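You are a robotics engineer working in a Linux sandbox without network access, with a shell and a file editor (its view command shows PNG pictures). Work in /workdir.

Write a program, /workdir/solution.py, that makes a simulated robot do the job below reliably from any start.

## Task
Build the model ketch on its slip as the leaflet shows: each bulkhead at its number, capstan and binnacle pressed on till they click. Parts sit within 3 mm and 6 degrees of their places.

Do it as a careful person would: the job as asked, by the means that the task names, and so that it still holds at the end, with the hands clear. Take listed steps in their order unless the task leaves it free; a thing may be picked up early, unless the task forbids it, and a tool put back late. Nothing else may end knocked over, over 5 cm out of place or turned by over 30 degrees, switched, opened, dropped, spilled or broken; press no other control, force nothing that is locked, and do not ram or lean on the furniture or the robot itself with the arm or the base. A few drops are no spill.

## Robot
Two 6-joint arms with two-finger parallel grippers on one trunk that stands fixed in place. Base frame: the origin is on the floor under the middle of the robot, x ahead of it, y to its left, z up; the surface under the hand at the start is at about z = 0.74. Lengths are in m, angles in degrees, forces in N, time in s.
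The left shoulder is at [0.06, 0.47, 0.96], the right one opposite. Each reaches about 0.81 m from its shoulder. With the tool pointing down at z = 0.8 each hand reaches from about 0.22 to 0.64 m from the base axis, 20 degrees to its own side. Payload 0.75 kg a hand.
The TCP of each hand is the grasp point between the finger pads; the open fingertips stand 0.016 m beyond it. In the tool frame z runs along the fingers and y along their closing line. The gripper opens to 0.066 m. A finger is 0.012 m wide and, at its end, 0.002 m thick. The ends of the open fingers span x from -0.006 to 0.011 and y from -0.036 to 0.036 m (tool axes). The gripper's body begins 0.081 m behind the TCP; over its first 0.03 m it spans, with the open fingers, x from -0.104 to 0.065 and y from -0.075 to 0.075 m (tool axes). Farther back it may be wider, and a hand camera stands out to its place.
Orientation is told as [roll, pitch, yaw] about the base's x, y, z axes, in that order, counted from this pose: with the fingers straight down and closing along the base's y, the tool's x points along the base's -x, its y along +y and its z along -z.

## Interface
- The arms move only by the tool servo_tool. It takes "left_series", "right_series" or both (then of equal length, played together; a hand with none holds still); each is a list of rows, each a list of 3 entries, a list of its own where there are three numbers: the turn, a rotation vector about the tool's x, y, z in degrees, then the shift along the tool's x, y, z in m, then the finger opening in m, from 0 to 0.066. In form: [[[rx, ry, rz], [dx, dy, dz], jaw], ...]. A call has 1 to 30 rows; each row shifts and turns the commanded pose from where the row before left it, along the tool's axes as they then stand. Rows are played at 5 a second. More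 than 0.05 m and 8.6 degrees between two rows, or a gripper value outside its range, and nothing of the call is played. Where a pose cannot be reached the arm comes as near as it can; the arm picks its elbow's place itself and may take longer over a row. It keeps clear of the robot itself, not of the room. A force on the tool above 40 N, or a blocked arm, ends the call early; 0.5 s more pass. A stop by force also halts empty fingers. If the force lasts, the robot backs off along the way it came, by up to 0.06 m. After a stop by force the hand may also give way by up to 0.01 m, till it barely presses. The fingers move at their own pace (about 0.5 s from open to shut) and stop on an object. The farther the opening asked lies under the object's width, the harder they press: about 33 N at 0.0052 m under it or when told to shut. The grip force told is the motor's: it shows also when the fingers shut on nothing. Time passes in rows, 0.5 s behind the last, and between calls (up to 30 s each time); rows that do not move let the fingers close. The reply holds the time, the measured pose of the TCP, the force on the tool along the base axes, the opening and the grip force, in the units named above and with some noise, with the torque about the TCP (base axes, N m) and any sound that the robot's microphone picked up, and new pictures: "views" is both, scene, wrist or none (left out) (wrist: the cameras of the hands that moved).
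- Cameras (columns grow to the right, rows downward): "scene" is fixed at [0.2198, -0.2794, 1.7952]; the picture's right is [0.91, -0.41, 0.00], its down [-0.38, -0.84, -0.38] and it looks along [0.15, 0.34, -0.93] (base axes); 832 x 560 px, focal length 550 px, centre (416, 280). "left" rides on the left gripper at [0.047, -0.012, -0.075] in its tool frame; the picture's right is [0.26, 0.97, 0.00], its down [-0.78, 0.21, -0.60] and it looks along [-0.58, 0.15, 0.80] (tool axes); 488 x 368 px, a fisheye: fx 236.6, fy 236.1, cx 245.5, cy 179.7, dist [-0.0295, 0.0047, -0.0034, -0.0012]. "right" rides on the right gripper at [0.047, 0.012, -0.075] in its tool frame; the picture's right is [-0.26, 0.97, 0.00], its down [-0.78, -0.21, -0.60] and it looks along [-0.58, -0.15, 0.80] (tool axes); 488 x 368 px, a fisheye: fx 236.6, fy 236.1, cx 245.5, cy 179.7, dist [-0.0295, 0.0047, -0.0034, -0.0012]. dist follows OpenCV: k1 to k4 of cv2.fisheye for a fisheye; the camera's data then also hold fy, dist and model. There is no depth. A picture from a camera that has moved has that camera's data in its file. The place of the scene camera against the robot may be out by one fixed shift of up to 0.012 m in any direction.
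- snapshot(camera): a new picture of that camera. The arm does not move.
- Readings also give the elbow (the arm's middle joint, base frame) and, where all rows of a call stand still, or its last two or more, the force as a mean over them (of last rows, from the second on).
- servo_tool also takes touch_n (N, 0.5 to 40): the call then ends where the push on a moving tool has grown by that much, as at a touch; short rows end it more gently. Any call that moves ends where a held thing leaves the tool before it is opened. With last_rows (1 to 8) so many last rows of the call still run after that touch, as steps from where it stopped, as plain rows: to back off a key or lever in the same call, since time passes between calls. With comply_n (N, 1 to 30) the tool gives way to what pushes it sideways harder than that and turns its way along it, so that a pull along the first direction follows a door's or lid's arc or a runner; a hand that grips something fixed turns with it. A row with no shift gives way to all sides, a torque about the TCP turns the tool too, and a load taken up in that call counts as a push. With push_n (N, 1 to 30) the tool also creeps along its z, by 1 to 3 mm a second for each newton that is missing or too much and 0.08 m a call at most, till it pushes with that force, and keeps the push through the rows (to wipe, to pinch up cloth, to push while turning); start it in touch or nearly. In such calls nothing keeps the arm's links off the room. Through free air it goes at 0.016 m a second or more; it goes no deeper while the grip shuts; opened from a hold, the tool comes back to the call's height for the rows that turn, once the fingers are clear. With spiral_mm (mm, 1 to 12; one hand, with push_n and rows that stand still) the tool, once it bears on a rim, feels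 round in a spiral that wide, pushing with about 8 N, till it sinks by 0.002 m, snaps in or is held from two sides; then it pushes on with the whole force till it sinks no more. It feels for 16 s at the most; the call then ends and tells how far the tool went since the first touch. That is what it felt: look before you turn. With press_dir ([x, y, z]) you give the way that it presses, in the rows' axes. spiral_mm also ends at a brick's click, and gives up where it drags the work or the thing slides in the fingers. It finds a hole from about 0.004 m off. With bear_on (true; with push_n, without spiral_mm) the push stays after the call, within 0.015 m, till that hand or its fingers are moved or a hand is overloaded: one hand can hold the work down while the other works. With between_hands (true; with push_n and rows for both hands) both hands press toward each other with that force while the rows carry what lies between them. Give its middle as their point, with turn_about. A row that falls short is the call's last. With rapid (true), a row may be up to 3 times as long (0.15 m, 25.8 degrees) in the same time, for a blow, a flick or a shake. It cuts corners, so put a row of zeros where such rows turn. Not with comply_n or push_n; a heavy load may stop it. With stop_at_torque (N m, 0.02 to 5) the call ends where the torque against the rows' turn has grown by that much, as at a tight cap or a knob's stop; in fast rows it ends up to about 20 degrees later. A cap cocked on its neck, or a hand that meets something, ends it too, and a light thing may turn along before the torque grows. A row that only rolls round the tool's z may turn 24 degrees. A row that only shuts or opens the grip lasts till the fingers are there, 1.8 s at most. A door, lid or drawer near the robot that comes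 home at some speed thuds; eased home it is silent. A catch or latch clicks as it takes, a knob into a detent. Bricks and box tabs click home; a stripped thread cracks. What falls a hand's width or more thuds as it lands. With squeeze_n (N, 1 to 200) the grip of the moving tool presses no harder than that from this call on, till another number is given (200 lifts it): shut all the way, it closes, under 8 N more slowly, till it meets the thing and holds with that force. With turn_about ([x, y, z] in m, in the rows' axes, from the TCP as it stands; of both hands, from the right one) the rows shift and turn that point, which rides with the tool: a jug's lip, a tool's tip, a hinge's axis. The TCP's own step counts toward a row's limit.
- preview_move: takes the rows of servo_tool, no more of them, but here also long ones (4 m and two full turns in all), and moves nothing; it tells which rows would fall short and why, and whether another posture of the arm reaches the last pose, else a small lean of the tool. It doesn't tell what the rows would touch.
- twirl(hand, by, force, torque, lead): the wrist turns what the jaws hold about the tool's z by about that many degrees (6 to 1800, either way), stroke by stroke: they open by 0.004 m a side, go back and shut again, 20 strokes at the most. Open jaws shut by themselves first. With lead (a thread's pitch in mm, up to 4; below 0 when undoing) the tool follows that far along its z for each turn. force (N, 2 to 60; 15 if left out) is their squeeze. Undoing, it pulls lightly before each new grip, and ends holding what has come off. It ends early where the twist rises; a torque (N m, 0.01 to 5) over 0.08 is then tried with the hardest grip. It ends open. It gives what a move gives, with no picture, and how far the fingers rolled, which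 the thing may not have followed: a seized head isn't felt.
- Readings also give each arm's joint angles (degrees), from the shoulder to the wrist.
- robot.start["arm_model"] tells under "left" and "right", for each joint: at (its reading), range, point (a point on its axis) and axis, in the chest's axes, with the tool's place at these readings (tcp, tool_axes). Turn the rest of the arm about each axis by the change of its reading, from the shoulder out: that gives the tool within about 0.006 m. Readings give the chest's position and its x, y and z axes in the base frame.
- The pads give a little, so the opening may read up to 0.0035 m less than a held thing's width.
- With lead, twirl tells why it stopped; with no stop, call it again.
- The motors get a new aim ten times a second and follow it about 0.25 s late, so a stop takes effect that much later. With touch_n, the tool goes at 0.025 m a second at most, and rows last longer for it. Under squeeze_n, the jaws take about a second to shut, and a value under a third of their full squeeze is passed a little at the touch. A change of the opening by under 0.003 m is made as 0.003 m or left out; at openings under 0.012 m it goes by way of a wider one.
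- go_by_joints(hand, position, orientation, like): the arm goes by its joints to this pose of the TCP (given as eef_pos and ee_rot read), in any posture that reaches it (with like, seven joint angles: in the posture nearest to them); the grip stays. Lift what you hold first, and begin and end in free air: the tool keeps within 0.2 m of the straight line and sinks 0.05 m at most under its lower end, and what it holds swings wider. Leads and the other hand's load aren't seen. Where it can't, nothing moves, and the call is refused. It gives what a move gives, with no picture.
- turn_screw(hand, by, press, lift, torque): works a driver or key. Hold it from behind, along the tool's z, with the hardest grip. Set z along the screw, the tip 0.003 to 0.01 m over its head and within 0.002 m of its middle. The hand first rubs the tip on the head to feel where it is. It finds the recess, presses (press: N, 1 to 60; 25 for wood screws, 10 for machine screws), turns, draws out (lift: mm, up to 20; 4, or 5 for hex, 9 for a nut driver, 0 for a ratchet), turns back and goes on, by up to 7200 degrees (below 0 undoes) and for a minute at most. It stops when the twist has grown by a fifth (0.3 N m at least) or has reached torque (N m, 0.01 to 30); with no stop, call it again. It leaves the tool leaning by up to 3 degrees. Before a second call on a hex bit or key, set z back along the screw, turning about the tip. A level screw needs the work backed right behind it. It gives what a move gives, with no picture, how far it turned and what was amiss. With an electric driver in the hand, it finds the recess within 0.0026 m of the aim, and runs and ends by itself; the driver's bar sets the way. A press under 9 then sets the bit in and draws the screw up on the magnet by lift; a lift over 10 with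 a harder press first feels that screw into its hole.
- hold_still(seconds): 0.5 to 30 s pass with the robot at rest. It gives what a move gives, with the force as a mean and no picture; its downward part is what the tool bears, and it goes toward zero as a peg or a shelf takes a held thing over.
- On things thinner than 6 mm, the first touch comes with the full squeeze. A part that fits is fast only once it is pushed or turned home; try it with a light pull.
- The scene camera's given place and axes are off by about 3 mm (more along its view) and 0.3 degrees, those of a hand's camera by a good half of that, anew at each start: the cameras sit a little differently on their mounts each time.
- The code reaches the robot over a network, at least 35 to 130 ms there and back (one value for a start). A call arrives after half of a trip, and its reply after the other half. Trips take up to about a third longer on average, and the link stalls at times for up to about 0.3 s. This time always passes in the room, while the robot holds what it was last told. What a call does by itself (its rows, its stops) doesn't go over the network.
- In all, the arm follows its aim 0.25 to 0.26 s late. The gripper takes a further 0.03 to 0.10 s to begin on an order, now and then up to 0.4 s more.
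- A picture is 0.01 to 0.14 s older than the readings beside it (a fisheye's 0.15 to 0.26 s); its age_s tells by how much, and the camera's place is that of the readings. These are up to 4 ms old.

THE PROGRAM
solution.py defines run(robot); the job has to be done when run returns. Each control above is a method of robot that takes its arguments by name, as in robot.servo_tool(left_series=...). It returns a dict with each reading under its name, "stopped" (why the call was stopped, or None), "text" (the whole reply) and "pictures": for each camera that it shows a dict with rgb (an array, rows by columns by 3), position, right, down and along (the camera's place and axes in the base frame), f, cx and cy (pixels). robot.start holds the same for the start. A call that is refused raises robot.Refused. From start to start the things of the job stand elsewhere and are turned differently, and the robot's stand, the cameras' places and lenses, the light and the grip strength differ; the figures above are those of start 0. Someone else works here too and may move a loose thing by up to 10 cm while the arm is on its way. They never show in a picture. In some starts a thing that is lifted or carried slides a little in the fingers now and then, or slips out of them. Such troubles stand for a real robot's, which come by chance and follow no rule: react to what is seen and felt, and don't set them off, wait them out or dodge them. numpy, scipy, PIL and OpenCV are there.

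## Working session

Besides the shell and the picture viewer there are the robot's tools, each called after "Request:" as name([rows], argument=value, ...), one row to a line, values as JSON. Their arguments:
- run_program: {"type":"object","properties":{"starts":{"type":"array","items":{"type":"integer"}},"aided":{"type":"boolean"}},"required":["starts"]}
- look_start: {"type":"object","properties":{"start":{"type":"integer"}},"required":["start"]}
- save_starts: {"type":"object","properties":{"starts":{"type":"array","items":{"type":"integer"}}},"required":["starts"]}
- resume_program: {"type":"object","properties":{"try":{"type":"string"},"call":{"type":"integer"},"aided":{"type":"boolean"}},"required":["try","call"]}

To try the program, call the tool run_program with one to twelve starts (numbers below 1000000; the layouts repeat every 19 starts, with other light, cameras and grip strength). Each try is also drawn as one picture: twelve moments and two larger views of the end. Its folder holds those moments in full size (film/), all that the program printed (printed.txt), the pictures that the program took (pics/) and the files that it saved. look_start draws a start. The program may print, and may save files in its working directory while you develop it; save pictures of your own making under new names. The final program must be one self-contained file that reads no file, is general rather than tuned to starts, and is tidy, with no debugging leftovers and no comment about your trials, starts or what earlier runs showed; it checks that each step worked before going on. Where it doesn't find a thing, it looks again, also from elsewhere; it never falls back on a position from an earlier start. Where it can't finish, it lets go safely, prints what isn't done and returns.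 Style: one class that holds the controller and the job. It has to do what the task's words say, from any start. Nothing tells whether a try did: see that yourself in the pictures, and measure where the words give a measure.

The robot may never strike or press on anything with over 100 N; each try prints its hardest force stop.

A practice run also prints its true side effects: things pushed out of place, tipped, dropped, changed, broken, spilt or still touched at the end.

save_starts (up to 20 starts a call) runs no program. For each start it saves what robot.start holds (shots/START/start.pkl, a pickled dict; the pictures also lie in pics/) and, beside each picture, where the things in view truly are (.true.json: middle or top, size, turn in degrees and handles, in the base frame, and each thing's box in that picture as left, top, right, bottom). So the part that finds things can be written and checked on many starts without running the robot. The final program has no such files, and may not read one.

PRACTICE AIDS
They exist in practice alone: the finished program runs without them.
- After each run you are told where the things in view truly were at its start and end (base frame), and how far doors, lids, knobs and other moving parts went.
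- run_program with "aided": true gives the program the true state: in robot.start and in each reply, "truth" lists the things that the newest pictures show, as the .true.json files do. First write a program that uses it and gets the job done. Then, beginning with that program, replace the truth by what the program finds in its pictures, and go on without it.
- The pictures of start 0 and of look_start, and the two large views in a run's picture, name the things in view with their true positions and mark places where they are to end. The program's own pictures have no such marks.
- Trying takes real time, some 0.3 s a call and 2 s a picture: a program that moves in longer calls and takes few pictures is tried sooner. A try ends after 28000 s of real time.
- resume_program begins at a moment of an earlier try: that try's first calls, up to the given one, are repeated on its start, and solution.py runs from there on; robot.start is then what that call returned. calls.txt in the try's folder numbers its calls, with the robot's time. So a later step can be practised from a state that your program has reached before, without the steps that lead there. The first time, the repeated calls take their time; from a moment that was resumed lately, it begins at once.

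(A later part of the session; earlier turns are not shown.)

```bash
cd /workdir && cat runs/014_start7/steps.txt | cut -c1-200 | head -150
```

```text
[5]    see scene slip 0.91/265 ok 9.3mm 0.3deg
[5]    see scene rack 0.81/85 ok 1.9mm 0.1deg
[5]    see scene board 0.95/94 ok 2.9mm 0.5deg
[5]    see scene bench 0.85/278 ok 24.5mm 0.2deg
[7]    see right slip 0.76/589 ok 6.4mm 4.4deg
[10]    see right slip 0.78/383 ok 9.1mm 1.1deg
[10] right [ 0.72  0.24  0.17 -2.54 -0.83 -1.74]
[13]    see left slip 0.83/617 ok 9.9mm 4.1deg
[15]    see left slip 0.79/418 ok 4.3mm 0.8deg
[15] left [ 1.8  -0.48  0.23 -4.53  0.28  3.09]
[17]    see left rack 0.68/322 ok 2.6mm 0.2deg
[19]    see left rack 0.76/274 ok 3.3mm 0.4deg
[19] left [ 1.75 -0.49  0.39 -4.6   0.16  2.98]
[19] drag 0 20 0.48
[23]    see left slip 0.86/439 ok 1.2mm 0.2deg
[26]       step [ 0.79 -1.07 27.79] [0.2  0.06 0.07] lag 1.2 F [1.8, -3.0, 4.8] w 20.3
[27]       step [-0.06 -0.82 23.77] [0.31 0.14 0.1 ] lag 0.6 F [2.5, -3.4, 3.1] w 20.3
[28]       step [-0.19  0.32 19.74] [0.32 0.12 0.17] lag 0.1 F [2.8, -3.6, 4.4] w 20.3
[29]       step [ 1.06  0.37 19.74] [ 0.13 -0.1   0.12] lag 2.6 F [1.9, -2.3, 4.4] w 20.3
[30]       step [-0.21  1.77 16.72] [ 0.24 -0.01  0.24] lag 2.1 F [1.6, -2.2, 3.4] w 20.3
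[31]       step [-0.7   2.12 12.83] [0.53 0.3  0.19] lag 0.7 F [-5.9, 5.4, 2.9] w 20.3
[32]       step [-0.93  2.33  8.12] [0.64 0.39 0.21] lag -1.0 F [-8.6, 9.4, 3.9] w 20.3
[33]       step [-0.46  0.47  4.01] [0.75 0.4  0.22] lag -2.1 F [-8.8, 9.0, 2.1] w 20.3
[34]       step [-0.59 -0.7   1.21] [0.76 0.4  0.24] lag -1.8 F [-9.1, 9.8, 2.5] w 20.3
[35]       step [ 0.46 -1.24  1.01] [0.58 0.19 0.29] lag -0.3 F [-3.1, 2.6, 3.9] w 20.3
[36]       step [ 0.91 -1.83  0.03] [0.48 0.18 0.3 ] lag 0.2 F [-2.6, 2.7, 3.9] w 20.3
[37]       step [ 0.15 -0.71 -2.19] [0.5  0.17 0.34] lag -1.5 F [3.7, -4.0, 2.6] w 20.3
[44]    see left slip 0.84/417 ok 1.3mm 0.3deg
[44] dragged [ 0.    0.   -0.    0.   -0.    0.02]
[44] grasp bulkhead 1 0 1 10 0.52 0.21
[46]    see left rack 0.74/364 ok 2.3mm 0.3deg
[46]    see left bulkhead 1 0.76/125 ok 0.3mm 0.1deg
[49]       step [ 0.75 -1.29 29.46] [-0.05 -0.29  0.1 ] lag 2.1 F [1.2, -2.1, 4.7] w 20.0
[50]       step [ 1.21 -0.37 26.  ] [ 0.   -0.41  0.12] lag 2.1 F [1.8, -1.4, 4.6] w 20.0
[51]       step [ 1.27  0.76 21.86] [ 0.05 -0.45  0.17] lag 1.4 F [1.5, -1.3, 4.8] w 20.0
[52]       step [ 0.05  0.74 19.6 ] [ 0.09 -0.44  0.4 ] lag 2.6 F [2.4, -0.2, 4.9] w 20.0
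[53]       step [-0.38  0.82 17.72] [ 0.22 -0.43  0.42] lag 3.1 F [1.6, -0.3, 4.5] w 20.0
[54]       step [-0.16  1.12 14.19] [ 0.24 -0.34  0.58] lag 2.1 F [1.5, -0.2, 4.5] w 20.0
[55]       step [-1.47 -0.02 11.04] [ 0.3  -0.43  0.59] lag 1.8 F [1.4, -0.7, 5.2] w 20.0
[56]       step [-1.44 -0.25  8.1 ] [ 0.31 -0.26  0.47] lag 1.8 F [0.2, 0.1, 5.1] w 20.0
[57]       step [-1.03  0.57  5.15] [ 0.34 -0.28  0.4 ] lag 1.9 F [-0.4, -0.5, 3.8] w 20.0
[58]       step [-1.73  0.74  0.92] [0.45 0.01 0.52] lag 0.5 F [-2.8, 1.4, 5.4] w 20.0
[59]       step [-2.05  0.98 -0.76] [0.55 0.12 0.56] lag 0.3 F [-5.1, 1.0, 4.1] w 20.0
[65]    see right slip 0.77/353 ok 2.5mm 0.2deg
[65]    see right bulkhead 1 0.72/119 ok 3.7mm 3.6deg
[66]    see left slip 0.83/404 ok 2.5mm 0.3deg
[66]    see left bulkhead 1 0.72/106 ok 0.5mm 1.9deg
[68]       step [ 0.61  0.44 64.11] [0.21 0.13 0.32] lag -2.5 F [0.8, -4.9, 3.3] w 4.7
[69]       step [-1.59  0.46 58.78] [0.41 0.3  0.37] lag -4.4 F [2.2, -6.9, 2.0] w 4.7
[70]       step [-0.47 -0.02 58.43] [0.22 0.1  0.42] lag -2.3 F [1.2, -4.6, 2.2] w 4.7
[71]       step [ 0.17 -0.24 57.56] [0.03 0.1  0.46] lag -0.7 F [0.9, -4.2, 2.9] w 4.7
[72]       step [ 0.4  -0.84 56.79] [-0.15  0.    0.51] lag 1.0 F [1.3, -2.9, 3.6] w 4.7
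[73]       step [ 0.31 -0.23 55.4 ] [-0.14 -0.1   0.64] lag 2.1 F [1.5, -2.7, 4.4] w 4.7
[74]       step [ 0.24 -0.37 53.39] [-0.05 -0.01  0.58] lag 1.5 F [-0.9, -0.8, 3.7] w 4.7
[75]    see right slip 0.82/338 ok 0.5mm 0.1deg
[75]    see right bulkhead 1 0.68/158 ok 0.6mm 0.1deg
[76]    see left slip 0.85/398 ok 0.9mm 0.1deg
[76]    see left bulkhead 1 0.76/103 ok 0.1mm 0.0deg
[76] over seat [  2.21   0.03 -52.45] [ 0.08 -1.03 -0.49]
[78]       step [-1.51 -0.4  64.48] [0.11 0.13 0.42] lag -2.2 F [1.5, -4.6, 4.4] w 4.7
[79]       step [-0.03 -0.07 60.88] [0.11 0.21 0.67] lag -2.3 F [1.1, -4.7, 3.4] w 4.7
[80]       step [-0.31  0.65 58.99] [0.11 0.2  0.61] lag -1.7 F [1.0, -5.7, 3.3] w 4.7
[81]       step [-0.39  0.73 58.58] [0.11 0.3  0.61] lag 0.4 F [-2.3, 3.9, 3.0] w 4.7
[82]       step [ 0.25  0.16 56.21] [0.1  0.19 0.53] lag 0.5 F [-0.5, 2.5, 3.9] w 4.7
[83]       step [ 0.7  -0.31 53.72] [0.1  0.19 0.55] lag 0.2 F [-0.3, 0.8, 3.8] w 4.7
[84]    see right slip 0.80/327 ok 0.5mm 0.0deg
[84]    see right bulkhead 1 0.63/160 ok 0.4mm 0.0deg
[85]    see left slip 0.86/457 ok 0.4mm 0.0deg
[85]    see left bulkhead 1 0.74/103 ok 0.1mm 0.0deg
[85] over seat [  1.65  -0.14 -53.17] [ 0.02 -1.24 -0.49]
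[87]       step [-0.45 -1.26 68.74] [-0.04  0.02  0.37] lag 2.0 F [0.5, -3.0, 3.6] w 4.7
[88]       step [-0.67  0.3  63.72] [0.14 0.09 0.41] lag 0.5 F [2.3, -5.3, 3.7] w 4.7
[89]       step [ 1.    0.36 60.26] [ 0.04 -0.03  0.44] lag 0.5 F [-0.1, -3.6, 4.2] w 4.7
[90]       step [ 0.91  1.05 58.66] [ 0.05 -0.04  0.57] lag 1.4 F [-0.2, 0.5, 3.3] w 4.7
[91]       step [ 1.44  0.8  56.78] [-0.03 -0.13  0.76] lag 2.0 F [0.3, -2.8, 4.2] w 4.7
[92]       step [-0.43  0.48 53.75] [ 0.17 -0.04  0.75] lag 1.5 F [-0.7, 2.5, 3.2] w 4.7
[93]    see right slip 0.78/332 ok 0.1mm 0.0deg
[93]    see right bulkhead 1 0.64/163 ok 0.2mm 0.0deg
[94]    see left slip 0.88/425 ok 0.4mm 0.1deg
[94]    see left bulkhead 1 0.72/103 ok 0.0mm 0.0deg
[94] over seat [  2.58  -0.69 -53.68] [-0.03 -0.96 -0.69]
[96]       step [-0.85  0.07 64.78] [0.29 0.1  0.24] lag -1.9 F [2.4, -5.4, 4.0] w 4.7
[97]       step [-0.32 -0.23 60.2 ] [0.27 0.17 0.22] lag -3.0 F [0.9, -5.3, 3.4] w 4.7
[98]       step [ 0.44  0.26 58.81] [0.28 0.06 0.34] lag -1.9 F [1.3, -5.0, 3.5] w 4.7
[99]       step [ 0.77 -0.03 57.74] [ 0.09 -0.04  0.4 ] lag -0.5 F [1.0, -4.4, 3.5] w 4.7
[100]       step [ 0.39  0.9  55.32] [0.2  0.06 0.46] lag -0.4 F [0.7, -4.4, 3.5] w 4.7
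[101]       step [ 0.7   0.68 55.14] [ 0.11 -0.04  0.53] lag 0.7 F [1.2, -3.0, 3.7] w 4.7
[102]       step [ 0.71  0.54 54.95] [ 0.02 -0.04  0.6 ] lag 1.7 F [0.3, 0.5, 4.3] w 4.7
[103]       step [ 0.12  0.36 54.25] [ 0.03 -0.04  0.61] lag 1.9 F [0.8, -0.6, 4.1] w 4.7
[104]    see right slip 0.79/333 ok 0.1mm 0.0deg
[104]    see right bulkhead 1 0.66/161 ok 0.3mm 0.1deg
[105]    see left slip 0.86/403 ok 0.4mm 0.1deg
[105]    see left bulkhead 1 0.72/103 ok 0.0mm 0.0deg
[105] over seat [  2.31  -0.75 -53.64] [ 0.07 -0.95 -0.55]
[106]       step [ 0.06  0.39 50.48] [0.23 0.08 0.58] lag 1.2 F [-1.5, 4.3, 3.0] w 4.7
[107]       step [ 0.64 -1.11 48.34] [-0.05 -0.02  0.5 ] lag 2.1 F [0.2, -1.0, 3.7] w 4.7
[108]       step [ 0.84 -0.47 46.95] [-0.04 -0.12  0.73] lag 3.7 F [1.9, -2.2, 3.7] w 4.7
[109]       step [ 0.29  0.23 43.36] [-0.03 -0.13  0.78] lag 3.0 F [1.1, -3.6, 3.8] w 4.7
[110]       step [ 0.45  0.51 40.68] [-0.12 -0.14  0.78] lag 3.3 F [2.1, -2.1, 3.8] w 4.7
[111]       step [ 0.67  0.63 37.57] [ 0.08 -0.15  0.87] lag 3.3 F [0.1, 1.1, 3.8] w 4.7
[112]       step [ 0.46  0.03 34.31] [-0.1  -0.16  0.84] lag 3.0 F [2.4, -2.2, 4.5] w 4.7
[113]       step [ 0.58  0.4  32.53] [-0.1  -0.27  0.87] lag 4.2 F [1.1, -2.4, 5.1] w 4.7
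[114]       step [ 0.83  0.78 27.61] [ 0.19 -0.19  0.9 ] lag 2.3 F [-0.4, 1.6, 4.1] w 4.7
[115]       step [ 0.59  0.23 25.25] [ 0.01 -0.29  0.97] lag 2.9 F [0.5, -0.2, 4.2] w 4.7
[116]       step [ 0.01 -0.36 23.24] [ 0.12 -0.29  1.01] lag 3.9 F [0.2, 1.9, 3.4] w 4.7
[117]       step [ 0.59 -0.44 20.5 ] [-0.07 -0.4   0.99] lag 4.1 F [1.8, -2.7, 3.7] w 4.7
[118]       step [ 0.24 -0.22 17.01] [-0.05 -0.41  1.12] lag 3.6 F [2.3, -1.6, 5.0] w 4.7
[119]       step [ 0.6  -0.32 14.65] [-0.06 -0.53  0.96] lag 4.2 F [3.0, -4.5, 4.7] w 4.7
[120]       step [ 0.54 -0.5  12.58] [-0.14 -0.63  1.05] lag 5.1 F [2.8, -2.6, 5.4] w 4.7
[121]       step [ 0.7  -0.07  9.51] [-0.14 -0.65  0.99] lag 5.0 F [2.7, -2.4, 5.7] w 4.7
[122]       step [ 0.77 -0.2   5.93] [-0.13 -0.66  1.02] lag 4.4 F [3.8, -5.0, 5.4] w 4.7
[123]       step [ 0.91 -0.37  4.87] [-0.23 -0.77  0.91] lag 6.3 F [2.6, -5.8, 7.5] w 4.7
[123] lowered to 4.87
[124]    see right slip 0.76/373 ok 0.5mm 0.1deg
[124]    see right bulkhead 1 0.81/116 ok 0.6mm 0.0deg
[128]    see right slip 0.77/342 ok 0.1mm 0.1deg
[128]    see right bulkhead 1 0.79/146 ok 2.4mm 2.5deg
[129]    see left slip 0.87/396 ok 0.7mm 0.1deg
[129]    see left bulkhead 1 0.84/130 ok 3.0mm 2.7deg
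[129] seated [-0.54 -0.44 -0.55] [-0.43  0.28  0.12]
[129] grasp bulkhead 2 0 0 32 0.44 0.11
[132]    see left rack 0.67/372 ok 1.5mm 0.2deg
[132]    see left bulkhead 2 0.74/77 ok 0.3mm 0.1deg
[135]       step [ 0.77  0.01 29.43] [ 0.22 -0.24  0.21] lag 2.4 F [2.5, -0.8, 5.1] w 20.3
[136]       step [ 0.63 -0.88 26.61] [ 0.24 -0.24  0.14] lag 3.1 F [1.8, 0.1, 4.6] w 20.3
[137]       step [ 0.9  -0.63 22.91] [ 0.27 -0.24  0.18] lag 2.9 F [2.1, -0.2, 4.1] w 20.3
[138]       step [-0.47  0.07 20.09] [ 0.31 -0.24  0.22] lag 3.5 F [2.8, 0.9, 4.2] w 20.3
[139]       step [-0.56  0.14 17.19] [ 0.33 -0.24  0.25] lag 3.1 F [1.3, -0.6, 4.8] w 20.3
[140]       step [-1.05  0.39 15.08] [ 0.35 -0.24  0.27] lag 3.5 F [2.1, -0.7, 4.0] w 20.3
[141]       step [-1.53  0.48 12.58] [0.32 0.06 0.32] lag 2.1 F [-3.5, 0.1, 2.7] w 20.3
[142]       step [-1.51  0.54  9.28] [0.33 0.17 0.42] lag 1.8 F [-5.1, 0.7, 3.0] w 20.3
[143]       step [-1.19  0.67  5.08] [0.31 0.47 0.47] lag 0.6 F [-10.8, -1.4, 2.5] w 20.3
[144]       step [-1.05  0.51  3.01] [0.21 0.56 0.56] lag 1.5 F [-7.0, -0.2, 3.5] w 20.3
[145]       step [-0.23  0.08 -0.59] [0.21 0.66 0.55] lag 1.0 F [-11.1, -0.4, 3.4] w 20.3
[151]    see right slip 0.73/341 ok 1.3mm 0.2deg
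[151]    see right bulkhead 2 0.48/98 BAD 1.9mm 1.2deg
[152]    see left slip 0.82/505 ok 1.6mm 0.3deg
[152]    see left bulkhead 2 0.46/14 BAD 0.8mm 1.1deg
[154]       step [-0.47 -0.55 69.46] [0.07 0.16 0.31] lag 2.8 F [0.4, -2.6, 4.1] w 4.7
[155]       step [ 0.2  -1.08 66.3 ] [0.07 0.04 0.36] lag 3.1 F [0.3, -2.9, 4.0] w 4.7
[156]       step [ 0.11 -0.02 62.28] [0.17 0.11 0.34] lag 2.5 F [1.1, -2.7, 4.2] w 4.7
[157]       step [ 0.51 -0.03 59.21] [ 0.18 -0.01  0.39] lag 2.9 F [0.7, -1.9, 4.1] w 4.7
[158]       step [ 0.35  0.49 57.13] [ 0.09 -0.01  0.49] lag 3.3 F [0.6, -1.6, 4.9] w 4.7
[159]       step [ 0.82 -0.05 54.05] [ 0.1  -0.02  0.52] lag 2.8 F [0.0, -1.7, 3.7] w 4.7
[160]    see right slip 0.71/282 ok 0.1mm 0.0deg
[160]    see right bulkhead 2 0.57/108 ok 1.4mm 0.9deg
[161]    see left slip 0.79/619 ok 0.7mm 0.1deg
[161]    see left bulkhead 2 0.50/15 BAD 0.2mm 0.6deg
[161] over seat [ -0.83  -0.81 -54.85] [0.51 1.3  0.01]
[163]       step [ 0.35 -0.92 69.95] [ 0.27 -0.05  0.06] lag 3.3 F [-0.2, -2.2, 4.9] w 4.7
```

```bash
cd /workdir && wc -l src/*.py dev/*.py && cat src/geo.py
```

```text
   105 src/arm.py
   110 src/fit.py
   326 src/geo.py
   146 src/job.py
   154 src/kit.py
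   218 src/move.py
   162 src/world.py
     9 dev/a2.py
    31 dev/base0.py
    66 dev/base1.py
    29 dev/c1.py
    19 dev/c10.py
    15 dev/c11.py
    19 dev/c12.py
    14 dev/c13.py
    27 dev/c14.py
     9 dev/c15.py
    24 dev/c16.py
    23 dev/c2.py
     7 dev/c3.py
    32 dev/c4.py
    31 dev/c5.py
    30 dev/c6.py
    12 dev/c7.py
     4 dev/c8.py
    11 dev/c9.py
    27 dev/e1.py
    11 dev/e2.py
    53 dev/e3.py
    30 dev/e4.py
    12 dev/e5.py
    16 dev/e6.py
    12 dev/e7.py
    44 dev/e8.py
    27 dev/e9.py
    66 dev/harness.py
    30 dev/kin.py
    14 dev/kin0.py
     8 dev/lg.py
  1221 dev/lib.py
    10 dev/m1.py
    14 dev/mont.py
    34 dev/shapes.py
    95 dev/tools.py
    13 dev/truth.py
  3370 total
from functools import lru_cache
from types import SimpleNamespace as Record

import cv2
import numpy as np
from scipy.spatial import ConvexHull
from scipy.spatial.transform import Rotation

MM = 1e-3
DEG = np.pi / 180
X, Y, Z = np.eye(3)


# ---------------------------------------------------------------- poses

def unit(v):
    v = np.asarray(v, float)
    return v / np.maximum(np.linalg.norm(v, axis=-1, keepdims=True), 1e-12)


def turn(vector):
    """Rotation matrix of a rotation vector."""
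    return cv2.Rodrigues(np.asarray(vector, float).reshape(3, 1))[0]


def turn_of(matrix):
    """Rotation vector of a rotation matrix or pose."""
    return Rotation.from_matrix(matrix[:3, :3]).as_rotvec()


def pose(place=(0, 0, 0), axes=None):
    out = np.eye(4)
    out[:3, 3] = place
    if axes is not None:
        out[:3, :3] = axes
    return out


def flat_pose(x, y, z, yaw):
    return pose((x, y, z), turn(Z * yaw))


def inverse(T):
    return pose(-T[:3, :3].T @ T[:3, 3], T[:3, :3].T)


def apply(T, points):
    return np.asarray(points) @ T[:3, :3].T + T[:3, 3]


def shifted(T, shift):
    return pose(T[:3, 3] + shift, T[:3, :3])


def nudged(T, step):
    """The pose shifted by step[:3] and turned about its own origin by step[3:], in the outer axes."""
    return pose(T[:3, 3] + step[:3], turn(step[3:]) @ T[:3, :3])


def difference(A, B):
    """The step that nudges pose B to pose A."""
    return np.r_[A[:3, 3] - B[:3, 3], turn_of(A[:3, :3] @ B[:3, :3].T)]


def yaw_of(T):
    return np.arctan2(T[1, 0], T[0, 0])


def wrap(angle):
    return (angle + np.pi) % (2 * np.pi) - np.pi


# ---------------------------------------------------------------- shapes
# A shape is a list of edges (two ends, the normals of the two faces, sharp or not) to be matched with pictures,
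# and a list of convex blocks that hide what lies behind them. Sizes are given in mm.

def block(points):
    points = np.asarray(points, float) * MM
    planes = ConvexHull(points).equations
    planes = planes[np.unique(planes.round(5), axis=0, return_index=True)[1]]
    centre = (points.min(0) + points.max(0)) / 2
    return Record(corners=points, normals=planes[:, :3], offsets=planes[:, 3], centre=centre,
                  radius=np.linalg.norm(points - centre, axis=1).max())


def piece(a, b, n1, n2, sharp, blocks=()):
    count = len(a)
    wide = [np.broadcast_to(np.asarray(v, float), (count, 3)) for v in (a, b, n1, n2)]
    return Record(a=wide[0] * MM, b=wide[1] * MM, n1=wide[2], n2=wide[3],
                  sharp=np.broadcast_to(sharp, count), blocks=list(blocks))


def join(*pieces):
    arrays = {key: np.concatenate([getattr(p, key) for p in pieces]) for key in ('a', 'b', 'n1', 'n2', 'sharp')}
    return Record(**arrays, blocks=[b for p in pieces for b in p.blocks])


def prism(outline, low, high, axes=(X, Y, Z), parts=None):
    """An outline in the plane of the first two axes, drawn out along the third; parts are convex outlines that fill it."""
    outline = np.asarray(outline, float)
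    ahead = np.roll(outline, -1, 0) - outline
    sense = np.sign(np.sum(outline[:, 0] * ahead[:, 1] - outline[:, 1] * ahead[:, 0]))
    u, v, w = axes
    side = unit(sense * (np.outer(ahead[:, 1], u) - np.outer(ahead[:, 0], v)))
    ring = np.outer(outline[:, 0], u) + np.outer(outline[:, 1], v)
    foot, top, before = ring + low * w, ring + high * w, np.roll(side, 1, 0)
    blocks = [block([x * u + y * v + z * w for x, y in part for z in (low, high)]) for part in parts or [outline]]
    return join(piece(foot, np.roll(foot, -1, 0), side, -w, True, blocks),
                piece(top, np.roll(top, -1, 0), side, w, True),
                piece(foot, top, side, before, np.sum(side * before, 1) < 0.5))


def rectangle(x0, x1, y0, y1):
    return [(x0, y0), (x1, y0), (x1, y1), (x0, y1)]


def box(x0, x1, y0, y1, z0, z1):
    return prism(rectangle(x0, x1, y0, y1), z0, z1)


def circle(x, y, radius, count=16):
    angle = np.arange(count) * 2 * np.pi / count
    return np.c_[x + radius * np.cos(angle), y + radius * np.sin(angle)]


def mark(outline, level, axes=(X, Y, Z)):
    """An outline on a face whose normal is the third axis."""
    outline = np.asarray(outline, float)
    ring = np.outer(outline[:, 0], axes[0]) + np.outer(outline[:, 1], axes[1]) + level * axes[2]
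    return piece(ring, np.roll(ring, -1, 0), axes[2], axes[2], True)


def loft(rings, convex=False):
    """A closed body through rings of equally many points, each running counter-clockwise, from the bottom up."""
    rings = np.asarray(rings, float)
    ahead = np.roll(rings, -1, 1)
    faces = unit(np.cross(ahead[1:] - rings[:-1], rings[1:] - ahead[:-1]))
    cap = np.broadcast_to(Z, (1,) + faces.shape[1:])
    below, above, before = np.r_[-cap, faces], np.r_[faces, cap], np.roll(faces, 1, 1)
    bands = [rings] if convex else [rings[i:i + 2] for i in range(len(rings) - 1)]
    blocks = [block(band.reshape(-1, 3)) for band in bands if np.ptp(band[..., 2]) > 0.01]
    rows = [v.reshape(-1, 3) for v in (rings, ahead, below, above, rings[:-1], rings[1:], faces, before)]
    return join(piece(*rows[:4], np.sum(rows[2] * rows[3], 1) < 0.5, blocks),
                piece(*rows[4:], np.sum(rows[6] * rows[7], 1) < 0.5))


def lathe(profile, x=0.0, y=0.0, count=24, convex=False):
    """A turned body from (radius, height) pairs."""
    return loft([np.c_[circle(x, y, r, count), np.full(count, z)] for r, z in profile], convex)


def screen(points):
    """A convex block that only hides things."""
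    none = np.zeros((0, 3))
    return piece(none, none, none, none, False, [block(points)])


def hidden(shape, eye, points, slack=0.7 * MM):
    """Which points the shape hides from the eye, all in the shape's frame."""
    rays = points - eye
    length = np.linalg.norm(rays, axis=1)
    rays = rays / length[:, None]
    out = np.zeros(len(points), bool)
    for b in shape.blocks:
        to_centre = b.centre - eye
        along = rays @ to_centre
        near = np.flatnonzero(~out & (to_centre @ to_centre - along ** 2 < b.radius ** 2) & (along - b.radius < length))
        if len(near):
            slope = rays[near] @ b.normals.T
            with np.errstate(divide='ignore', invalid='ignore'):
                reach = -(b.normals @ eye + b.offsets + 0.08 * MM) / slope
            enter = np.where(slope < 0, reach, 0).max(1)
            leave = np.where(slope >= 0, reach, np.inf).min(1)
            out[near] = (enter < leave) & (enter < length[near] - slack)
    return out


def solid(blocks, step=4 * MM):
    """Convex blocks made ready for measuring gaps: their planes, and points along their edges."""
    points = [b.corners for b in blocks]
    for b in blocks:
        hull = ConvexHull(b.corners)
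        normals = hull.equations[:, :3]
        face, k = np.nonzero(np.sum(normals[:, None] * normals[hull.neighbors], 2) < 0.9999)
        for p, q in zip(b.corners[hull.simplices[face, k - 1]], b.corners[hull.simplices[face, k - 2]]):
            points.append(np.linspace(p, q, min(int(np.linalg.norm(q - p) / step), 100) + 2))
    points = np.concatenate(points)
    low, high = points.min(0), points.max(0)
    points = points[np.unique(np.round(points / min(0.6 * step, 3 * MM)), axis=0, return_index=True)[1]]
    return Record(points=points, low=low, high=high, centre=(low + high) / 2, radius=np.linalg.norm(high - low) / 2,
                  normals=np.concatenate([b.normals for b in blocks]), offsets=np.concatenate([b.offsets for b in blocks]),
                  starts=np.cumsum([0] + [len(b.offsets) for b in blocks[:-1]]))


def clearance(bodies, obstacles, enough, least=-np.inf):
    """The smallest gap between two lists of (solid, pose), up to enough; it gives up at a gap under least."""
    gap = enough
    centres = np.array([apply(B, b.centre) for b, B in obstacles])
    radii = np.array([b.radius for b, _ in obstacles])
    for a, A in bodies:
        for k in np.flatnonzero(np.linalg.norm(centres - apply(A, a.centre), axis=1) < radii + a.radius + gap):
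            b, B = obstacles[k]
            for body, other, T in ((b, a, inverse(B) @ A), (a, b, inverse(A) @ B)):
                points, reach = apply(T, other.points), max(gap, 0)
                points = points[((points > body.low - reach) & (points < body.high + reach)).all(1)]
                if not len(points):
                    continue
                heights = body.normals @ points.T + body.offsets[:, None]
                gap = min(gap, np.maximum.reduceat(heights, body.starts).min())
                if gap < least:
                    return gap
    return gap


# ---------------------------------------------------------------- pictures

def make_view(picture):
    """A picture with its camera, ready for measuring."""
    axes = Rotation.from_matrix(np.column_stack([picture[k] for k in ('right', 'down', 'along')])).as_matrix()
    rgb = np.ascontiguousarray(picture['rgb'])
    fisheye = picture.get('model') == 'fisheye'
    return Record(rgb=rgb, smooth=cv2.GaussianBlur(rgb.astype(np.float32), (0, 0), 0.6), fisheye=fisheye,
                  focal=np.array([picture['f'], picture.get('fy', picture['f'])], float),
                  centre=np.array([picture['cx'], picture['cy']], float) - 0.5,
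                  dist=np.asarray(picture['dist'], float) if fisheye else None,
                  told=pose(picture['position'], axes), pose=pose(picture['position'], axes), screens=[])


def bend(view, angle):
    k, a2 = view.dist, angle * angle
    return angle * (1 + a2 * (k[0] + a2 * (k[1] + a2 * (k[2] + a2 * k[3]))))


def project(view, points):
    """Pixels of points that are given in the camera's frame."""
    if not view.fisheye:
        return points[..., :2] / np.maximum(points[..., 2:], 1e-3) * view.focal + view.centre
    radius = np.maximum(np.linalg.norm(points[..., :2], axis=-1, keepdims=True), 1e-9)
    angle = np.minimum(np.arctan2(radius, points[..., 2:]), 1.4)
    return points[..., :2] / radius * bend(view, angle) * view.focal + view.centre


def pixel_rays(view, pixels):
    """Directions of pixels in the camera's frame."""
    flat = (np.asarray(pixels, float) - view.centre) / view.focal
    if not view.fisheye:
        return unit(np.concatenate([flat, np.ones(flat.shape[:-1] + (1,))], -1))
    radius = np.maximum(np.linalg.norm(flat, axis=-1, keepdims=True), 1e-9)
    angle = radius.copy()
    for _ in range(6):
        angle = np.minimum(angle * radius / bend(view, angle), 1.4)
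    return np.concatenate([flat / radius * np.sin(angle), np.cos(angle)], -1)


def in_picture(view, pixels, margin=4):
    height, width = view.rgb.shape[:2]
    inside = (pixels >= margin).all(-1) & (pixels[..., 0] < width - margin) & (pixels[..., 1] < height - margin)
    if view.fisheye:
        inside &= np.linalg.norm(pixels - view.centre, axis=-1) < 0.485 * width - margin
    return inside


def sample(image, pixels):
    """The image's values at pixels, of any array shape."""
    flat = np.asarray(pixels, np.float32).reshape(-1, 2)
    count = len(flat)
    grid = np.resize(flat, ((count + 1023) // 1024 * 1024, 2)).reshape(-1, 1024, 2)
    values = cv2.remap(image, grid, None, cv2.INTER_LINEAR, borderMode=cv2.BORDER_REPLICATE)
    return values.reshape((-1,) + image.shape[2:])[:count].reshape(np.shape(pixels)[:-1] + image.shape[2:])


def edge_points(view, shape, T, others=(), spacing=4.0, apart=2.2):
    """Points on the edges of a shape that the camera sees. T and the others' poses are in the camera's frame."""
    eye = inverse(T)[:3, 3]
    sight = unit(eye - (shape.a + shape.b) / 2)
    f1, f2 = np.sum(shape.n1 * sight, 1), np.sum(shape.n2 * sight, 1)
    edges = np.flatnonzero(np.where(shape.sharp, np.maximum(f1, f2) > 0.03, f1 * f2 < 0))
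    a, b = shape.a[edges], shape.b[edges]
    ra, rb = unit(a - eye), unit(b - eye)
    size = np.arccos(np.clip(np.sum(ra * rb, 1), -1, 1)) * view.focal[0] / spacing
    count = np.diff(np.r_[0, np.round(np.cumsum(size))]).astype(int)
    which = np.repeat(np.arange(len(edges)), count)
    share = (np.arange(len(which)) - np.repeat(np.cumsum(count) - count, count) + 0.5) / count[which]
    da, db = np.linalg.norm(a - eye, axis=1)[which], np.linalg.norm(b - eye, axis=1)[which]
    share = share * da / (share * da + (1 - share) * db)
    points = a[which] + share[:, None] * (b - a)[which]
    ahead = unit(b - a)[which]
    seen = apply(T, points)
    pixels = project(view, seen)
    keep = np.flatnonzero(in_picture(view, pixels) & (seen[:, 2] > 0.01))
    keep = keep[~hidden(shape, eye, points[keep])]
    tangent = unit(project(view, apply(T, points[keep] + 0.1 * MM * ahead[keep])) - pixels[keep])
    normal = np.c_[-tangent[:, 1], tangent[:, 0]]
    free = np.ones(len(keep), bool)
    for other, place in list(others) + view.screens:
        back = inverse(place)
        free[free] = ~hidden(other, back[:3, 3], apply(back, seen[keep[free]]))
    keep, tangent, normal = keep[free], tangent[free], normal[free]
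    gap = pixels[keep][None] - pixels[keep][:, None]
    across, along = np.abs(np.einsum('ijk,ik->ij', gap, normal)), np.abs(np.einsum('ijk,ik->ij', gap, tangent))
    crowded = ((across < apart) & (across > 0.3 + 0.25 * along) & (along < 0.6 * spacing)).any(1)
    keep, normal = keep[~crowded], normal[~crowded]
    return Record(points=points[keep], pixels=pixels[keep], normal=normal, edge=edges[which[keep]], share=share[keep])


def edge_profiles(view, pixels, normal, reach):
    """How fast the colour changes across an edge, in steps of half a pixel to either side of it."""
    offsets = np.arange(-reach - 1, reach + 1.01, 0.5)
    tangent = np.c_[normal[:, 1], -normal[:, 0]]
    line = pixels[:, None] + offsets[None, :, None] * normal[:, None]
    colour = sum(sample(view.smooth, line + side * tangent[:, None]) for side in (-1.0, 0.0, 1.0)) / 3
    return offsets[1:-1], np.linalg.norm(colour[:, 2:] - colour[:, :-2], axis=-1)


def find_edges(view, pixels, normal, reach):
    """The offset to the likeliest edge along each normal, and a weight for it (0 where there is none)."""
    offsets, slope = edge_profiles(view, pixels, normal, reach)
    mid, left, right = slope[:, 1:-1], slope[:, :-2], slope[:, 2:]
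    offsets = offsets[1:-1]
    peak = (mid >= left) & (mid > right) & (mid > 4)
    merit = peak * mid / (mid + 15) * np.exp(-0.5 * (offsets / (0.6 * reach)) ** 2)
    rows, best = np.arange(len(pixels)), merit.argmax(1)
    m, l, r = mid[rows, best], left[rows, best], right[rows, best]
    offset = offsets[best] + 0.25 * (l - r) / np.minimum(l + r - 2 * m, -1e-6)
    found = peak[rows, best]
    return np.where(found, offset, 0), found * m * m / (m * m + 150)
```

```bash
cd /workdir && cat src/fit.py src/arm.py
```

```text
# ---------------------------------------------------------------- fitting shapes to pictures

def edge_gradients(view, seen, normal):
    """How far each edge point moves along its normal (pixels) as it moves in the camera's frame."""
    here = project(view, seen)
    return np.stack([np.sum((project(view, seen + 1e-5 * axis) - here) * normal, 1) for axis in (X, Y, Z)], 1) / 1e-5


def fit_shape(view, shape, T, spread, others=(), reaches=(5, 3, 2), prior=None, spacing=4.0):
    """Pull a shape's pose (camera frame) onto the picture's edges.

    spread (6 x k) holds the steps by which the prior pose may be off, as columns of one standard deviation."""
    prior = T if prior is None else prior
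    amount = np.linalg.lstsq(spread, difference(T, prior), rcond=None)[0]
    T = nudged(prior, spread @ amount)
    for reach in reaches:
        edges = edge_points(view, shape, T, others, spacing, apart=min(2.2, 0.55 * spacing))
        if len(edges.points) < 8:
            return Record(pose=T, share=0.0, count=0, merit=0.0, cov=spread @ spread.T)
        offset, strength = find_edges(view, edges.pixels, edges.normal, reach)
        goal = edges.pixels + offset[:, None] * edges.normal
        for scale in np.array([0.5, 0.3, 0.2, 0.2]) * reach:
            seen = apply(T, edges.points)
            miss = np.sum((goal - project(view, seen)) * edges.normal, 1)
            gradient = edge_gradients(view, seen, edges.normal)
            rows = np.c_[gradient, np.cross(seen - T[:3, 3], gradient)] @ spread
            weight = strength / (1 + (miss / scale) ** 2) ** 2 * spacing / 4
            information = rows.T @ (rows * weight[:, None]) + np.eye(len(amount))
            amount = amount + np.linalg.solve(information, rows.T @ (weight * miss) - amount)
            T = nudged(prior, spread @ amount)
    agree = (strength > 0.2) * np.exp(-0.5 * (miss / 0.7) ** 2)
    return Record(pose=T, share=agree.mean(), count=len(miss), merit=agree.sum() / (len(miss) + 10),
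                  cov=spread @ np.linalg.inv(information) @ spread.T)


def edge_maps(view, width):
    """For eight directions, how strong an edge lies near each pixel."""
    gx, gy = (cv2.Sobel(view.smooth, cv2.CV_32F, *d) / 8 for d in ((1, 0), (0, 1)))
    xx, xy, yy = (gx * gx).sum(2), (gx * gy).sum(2), (gy * gy).sum(2)
    size = np.sqrt(xx + yy)
    twice = np.arctan2(2 * xy, xx - yy)
    maps = []
    for k in range(8):
        strong = (size / (size + 12) * np.maximum(np.cos(twice - k * np.pi / 4), 0) ** 2).astype(np.float32)
        maps.append(cv2.GaussianBlur(strong, (0, 0), width) - cv2.GaussianBlur(strong, (0, 0), 4 * width))
    return np.array(maps)


def edge_scores(view, maps, seen, normal):
    """Mean edge strength for each candidate; seen is candidates x points x 3."""
    pixels = project(view, seen)
    column, row = np.moveaxis(np.round(pixels).astype(int), -1, 0)
    direction = np.round(np.arctan2(normal[:, 1], normal[:, 0]) * 8 / np.pi).astype(int) % 8
    values = maps[direction, np.clip(row, 0, maps.shape[1] - 1), np.clip(column, 0, maps.shape[2] - 1)]
    return (values * in_picture(view, pixels)).mean(1)


def seek_shape(view, shape, T, spread, others=(), tries=4, spacing=4.0, draws=3000):
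    """Fit a shape whose pose (camera frame) may be off by many pixels."""
    edges = edge_points(view, shape, T, others, spacing)
    starts = [T]
    if len(edges.points) >= 8:
        pick = np.linspace(0, len(edges.points) - 1, min(len(edges.points), 160)).astype(int)
        arms, normal = edges.points[pick] @ T[:3, :3].T, edges.normal[pick]
        gradient = edge_gradients(view, arms + T[:3, 3], normal)
        rows = np.c_[gradient, np.cross(arms, gradient)] @ spread
        metric = rows.T @ rows / len(rows)
        random = np.random.default_rng(0)
        amounts = random.normal(size=(draws, spread.shape[1])) * 1.3
        for width in (3.0, 2.0, 1.3):
            steps = amounts @ spread.T
            seen = np.einsum('kij,nj->kni', Rotation.from_rotvec(steps[:, 3:]).as_matrix(), arms)
            score = edge_scores(view, edge_maps(view, width), seen + T[:3, 3] + steps[:, None, :3], normal)
            ranked = amounts[np.argsort(-score * np.exp(-0.02 * np.sum(amounts ** 2, 1)))]
            best = []
            while len(ranked) and len(best) < (tries if width < 1.5 else 12):
                best.append(ranked[0])
                gap = ranked - ranked[0]
                ranked = ranked[np.sum(gap @ metric * gap, 1) > 2 * width ** 2]
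            near = np.linalg.cholesky(np.linalg.inv(metric / (0.45 * width) ** 2 + 2 * np.eye(len(metric))))
            amounts = np.repeat(best, draws // 24, 0)
            amounts = np.r_[best, amounts + random.normal(size=amounts.shape) @ near.T]
        starts += [nudged(T, spread @ amount) for amount in best]
    fits = [fit_shape(view, shape, start, spread, others, (4, 2.5), T, 1.5 * spacing) for start in starts]
    return fit_shape(view, shape, max(fits, key=lambda f: f.merit).pose, spread, others, (3, 2, 2), T, spacing)


def swing(T, pivot, shift, angle):
    """The spread of a pose that may shift and may turn about a pivot; the columns are steps for nudged()."""
    arm = T[:3, 3] - pivot
    columns = [np.r_[s * axis, 0, 0, 0] for s, axis in zip(np.broadcast_to(shift, 3), (X, Y, Z)) if s]
    columns += [np.r_[np.cross(axis, arm), axis] * a for a, axis in zip(np.broadcast_to(angle, 3), (X, Y, Z)) if a]
    return np.array(columns).T


def match_shape(view, shape, T, spread, others=()):
    """Fit a shape, with as wide a search as the spread of its pose calls for."""
    arms = (shape.a[::max(1, len(shape.a) // 40)]) @ T[:3, :3].T
    pixels = project(view, arms + T[:3, 3])
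    inside = in_picture(view, pixels, -30) & (arms[:, 2] + T[2, 3] > 0.02)
    if not inside.any():
        return Record(pose=T, share=0.0, count=0, merit=0.0, cov=spread @ spread.T)
    moved = [project(view, arms + T[:3, 3] + step[:3] + np.cross(step[3:], arms)) - pixels for step in spread.T]
    doubt = np.sqrt(np.square(moved).sum((0, 2)))[inside].mean()
    spacing = np.clip(np.ptp(pixels[inside], axis=0).max() / 30, 2.0, 4.0)
    if doubt > 1.6:
        return seek_shape(view, shape, T, spread, others, spacing=spacing, draws=3000 if doubt > 5 else 720)
    return fit_shape(view, shape, T, spread, others, (4, 2.5, 2), spacing=spacing)


# ---------------------------------------------------------------- arms
# Six joints, counted as on the right arm. Lengths of the hand's parts are in mm, h running back from the TCP.

JOINT_AXES = (Z, Y, Y, Z, Y, Z)
LINKS = np.array([(0, 0, 0), (0.05955, 0, 0.3), (0, 0, 0.3), (0, 0, 0), (0, 0, 0), (0, 0, 0.1997)])
JOINT_LOW, JOINT_HIGH = np.array([(-120, -50, 27, -150, 14, -168), (120, 68, 150, 150, 120, 168)]) * DEG
REST = np.array([0, -32, 120, 0, 85, 0]) * DEG
WIDEST = 0.066
FINGERS_DOWN = np.diag([-1.0, 1.0, -1.0])


def arm_frames(shoulder, q):
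    """A point on each joint's axis, the axes, and the poses of the forearm and the tool."""
    place, axes, links = shoulder, np.eye(3), []
    for angle, axis, link in zip(q, JOINT_AXES, LINKS):
        axes = axes @ turn(axis * angle)
        links.append(pose(place, axes))
        place = place + axes @ link
    return Record(points=np.array([T[:3, 3] for T in links]), forearm=links[3], tool=pose(place, axes),
                  axes=np.array([T[:3, :3] @ axis for T, axis in zip(links, JOINT_AXES)]))


def solve_joints(shoulder, tools):
    """The joint angles for poses of the tool, elbow up; the arm is stretched toward a pose that is too far."""
    x, y, z = np.moveaxis(tools[..., :3, 3] - tools[..., :3, :3] @ LINKS[5] - shoulder, -1, 0)
    upper, fore, crook = np.linalg.norm(LINKS[1]), LINKS[2, 2], np.arctan2(LINKS[1, 0], LINKS[1, 2])
    span = np.clip(np.sqrt(x * x + y * y + z * z), 0.05, upper + fore - 1e-6)
    waist = np.arctan2(y, x)
    lean = np.arctan2(np.hypot(x, y), z) - crook - np.arccos((upper ** 2 + span ** 2 - fore ** 2) / (2 * upper * span))
    elbow = crook + np.arccos((span ** 2 - upper ** 2 - fore ** 2) / (2 * upper * fore))
    a, b, c = np.moveaxis(tools[..., :3, :3], (-2, -1), (0, 1))
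    a, b = np.cos(waist) * a + np.sin(waist) * b, np.cos(waist) * b - np.sin(waist) * a
    a, c = np.cos(lean + elbow) * a - np.sin(lean + elbow) * c, np.cos(lean + elbow) * c + np.sin(lean + elbow) * a
    return np.stack([waist, lean, elbow, np.arctan2(b[2], a[2]), np.arccos(np.clip(c[2], -1, 1)),
                     np.arctan2(c[1], -c[0])], -1)


def joint_room(q):
    """How far the joints are from the ends of their working range."""
    return np.minimum(q - JOINT_LOW, JOINT_HIGH - q).min(-1)


def sweep(shoulder, q0, q1):
    """Roughly how far the hand's parts travel between two postures."""
    step = np.abs(q1 - q0)
    tools = [arm_frames(shoulder, q).tool[:3, 3] for q in (q0, (q0 + q1) / 2, q1)]
    return np.linalg.norm(np.diff(tools, axis=0), axis=1).sum() + 0.15 * np.linalg.norm(step)


def joint_leads(q):
    """How far the motors' aim has to lie beyond the joints for them to move down and up their range."""
    heavy = np.sin(max(q[1], 0))
    return (np.array([-0.12, -1.7 - 1.7 * heavy, -0.7, -0.15, -0.15, -0.15]) * DEG,
            np.array([0.15, -0.05 - 0.4 * heavy, -0.05, 0.15, 0.15, 0.15]) * DEG)


def read_pose(place, angles):
    return pose(place, Rotation.from_euler('xyz', angles, degrees=True).as_matrix() @ FINGERS_DOWN)


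def hand_blocks(opening):
    """Convex blocks that cover the fingers and the gripper's body, in the tool's frame."""
    def hull(*sections):
        return np.array([(x, y, -h) for h, xs, ys in sections for x in xs for y in ys], float)

    finger = [hull((-17.5, (-4, 7), (0, 2.5)), (0, (-10, 10), (0, 9.5)), (30, (-24, 15), (3, 25)), (46, (-29, 17), (5, 30))),
              hull((31, (10, 17), (4, 30)), (39, (10, 27), (4, 30)), (50, (10, 27), (4, 30)), (57, (10, 22), (4, 30))),
              hull((46, (-29, 22), (5, 31)), (76, (-21, 21), (5, 31)))]
    fingers = [(points + Y * opening / 2 / MM) * (1, side, 1) for points in finger for side in (-1, 1)]
    body = [hull((near, xs, (-half, half)), (far, xs, (-half, half))) for near, far, xs, half in (
        (71, 100, (-37, 25), 75), (68, 100, (25, 66), 36), (100, 135, (-37, 25), 37), (83, 130, (-104, -35), 25),
        (135, 230, (-35, 35), 35))]
    return fingers + body


JOINT_OFFSETS = np.array([1.2, 1.0, 1.0, 3.0, 2.0, 3.0]) * DEG
JOINT_WOBBLE = np.array([0.06, 0.08, 0.1, 0.2, 0.2, 0.2]) * DEG
MODEL_ERROR = np.r_[np.full(3, 0.12 * MM), np.full(3, 0.08 * DEG)]


@lru_cache(maxsize=64)
def hand_screen(opening, own):
    """What a hand hides from its own camera, or with its forearm from another."""
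    blocks = hand_blocks(opening)[:7] if own else hand_blocks(opening)
    margin = 1.5 if own else 3.0
    corners = margin * np.array([(x, y, z) for x in (-1, 1) for y in (-1, 1) for z in (-1, 1)])
    return join(*[screen((points[:, None] + corners).reshape(-1, 3)) for points in blocks])


def hand_solids():
    blocks = [block(points) for points in hand_blocks(0)]
    forearm = box(-36, 36, -36, 36, -330, 30).blocks
    return solid(blocks[0:6:2]), solid(blocks[1:6:2]), solid(blocks[6:], 8 * MM), solid(forearm, 12 * MM)


HAND = hand_solids()
STAND = solid(join(box(-230, 185, -610, 610, 700, 850), *[box(-60, 165, y - 105, y + 105, 850, 890) for y in (-470, 470)]).blocks, 12 * MM)


def hand_bodies(tool, opening):
    """The fingers and the gripper's body as (solid, pose)."""
    side = tool[:3, 1] * opening / 2
    return [(HAND[0], shifted(tool, -side)), (HAND[1], shifted(tool, side)), (HAND[2], tool)]
```

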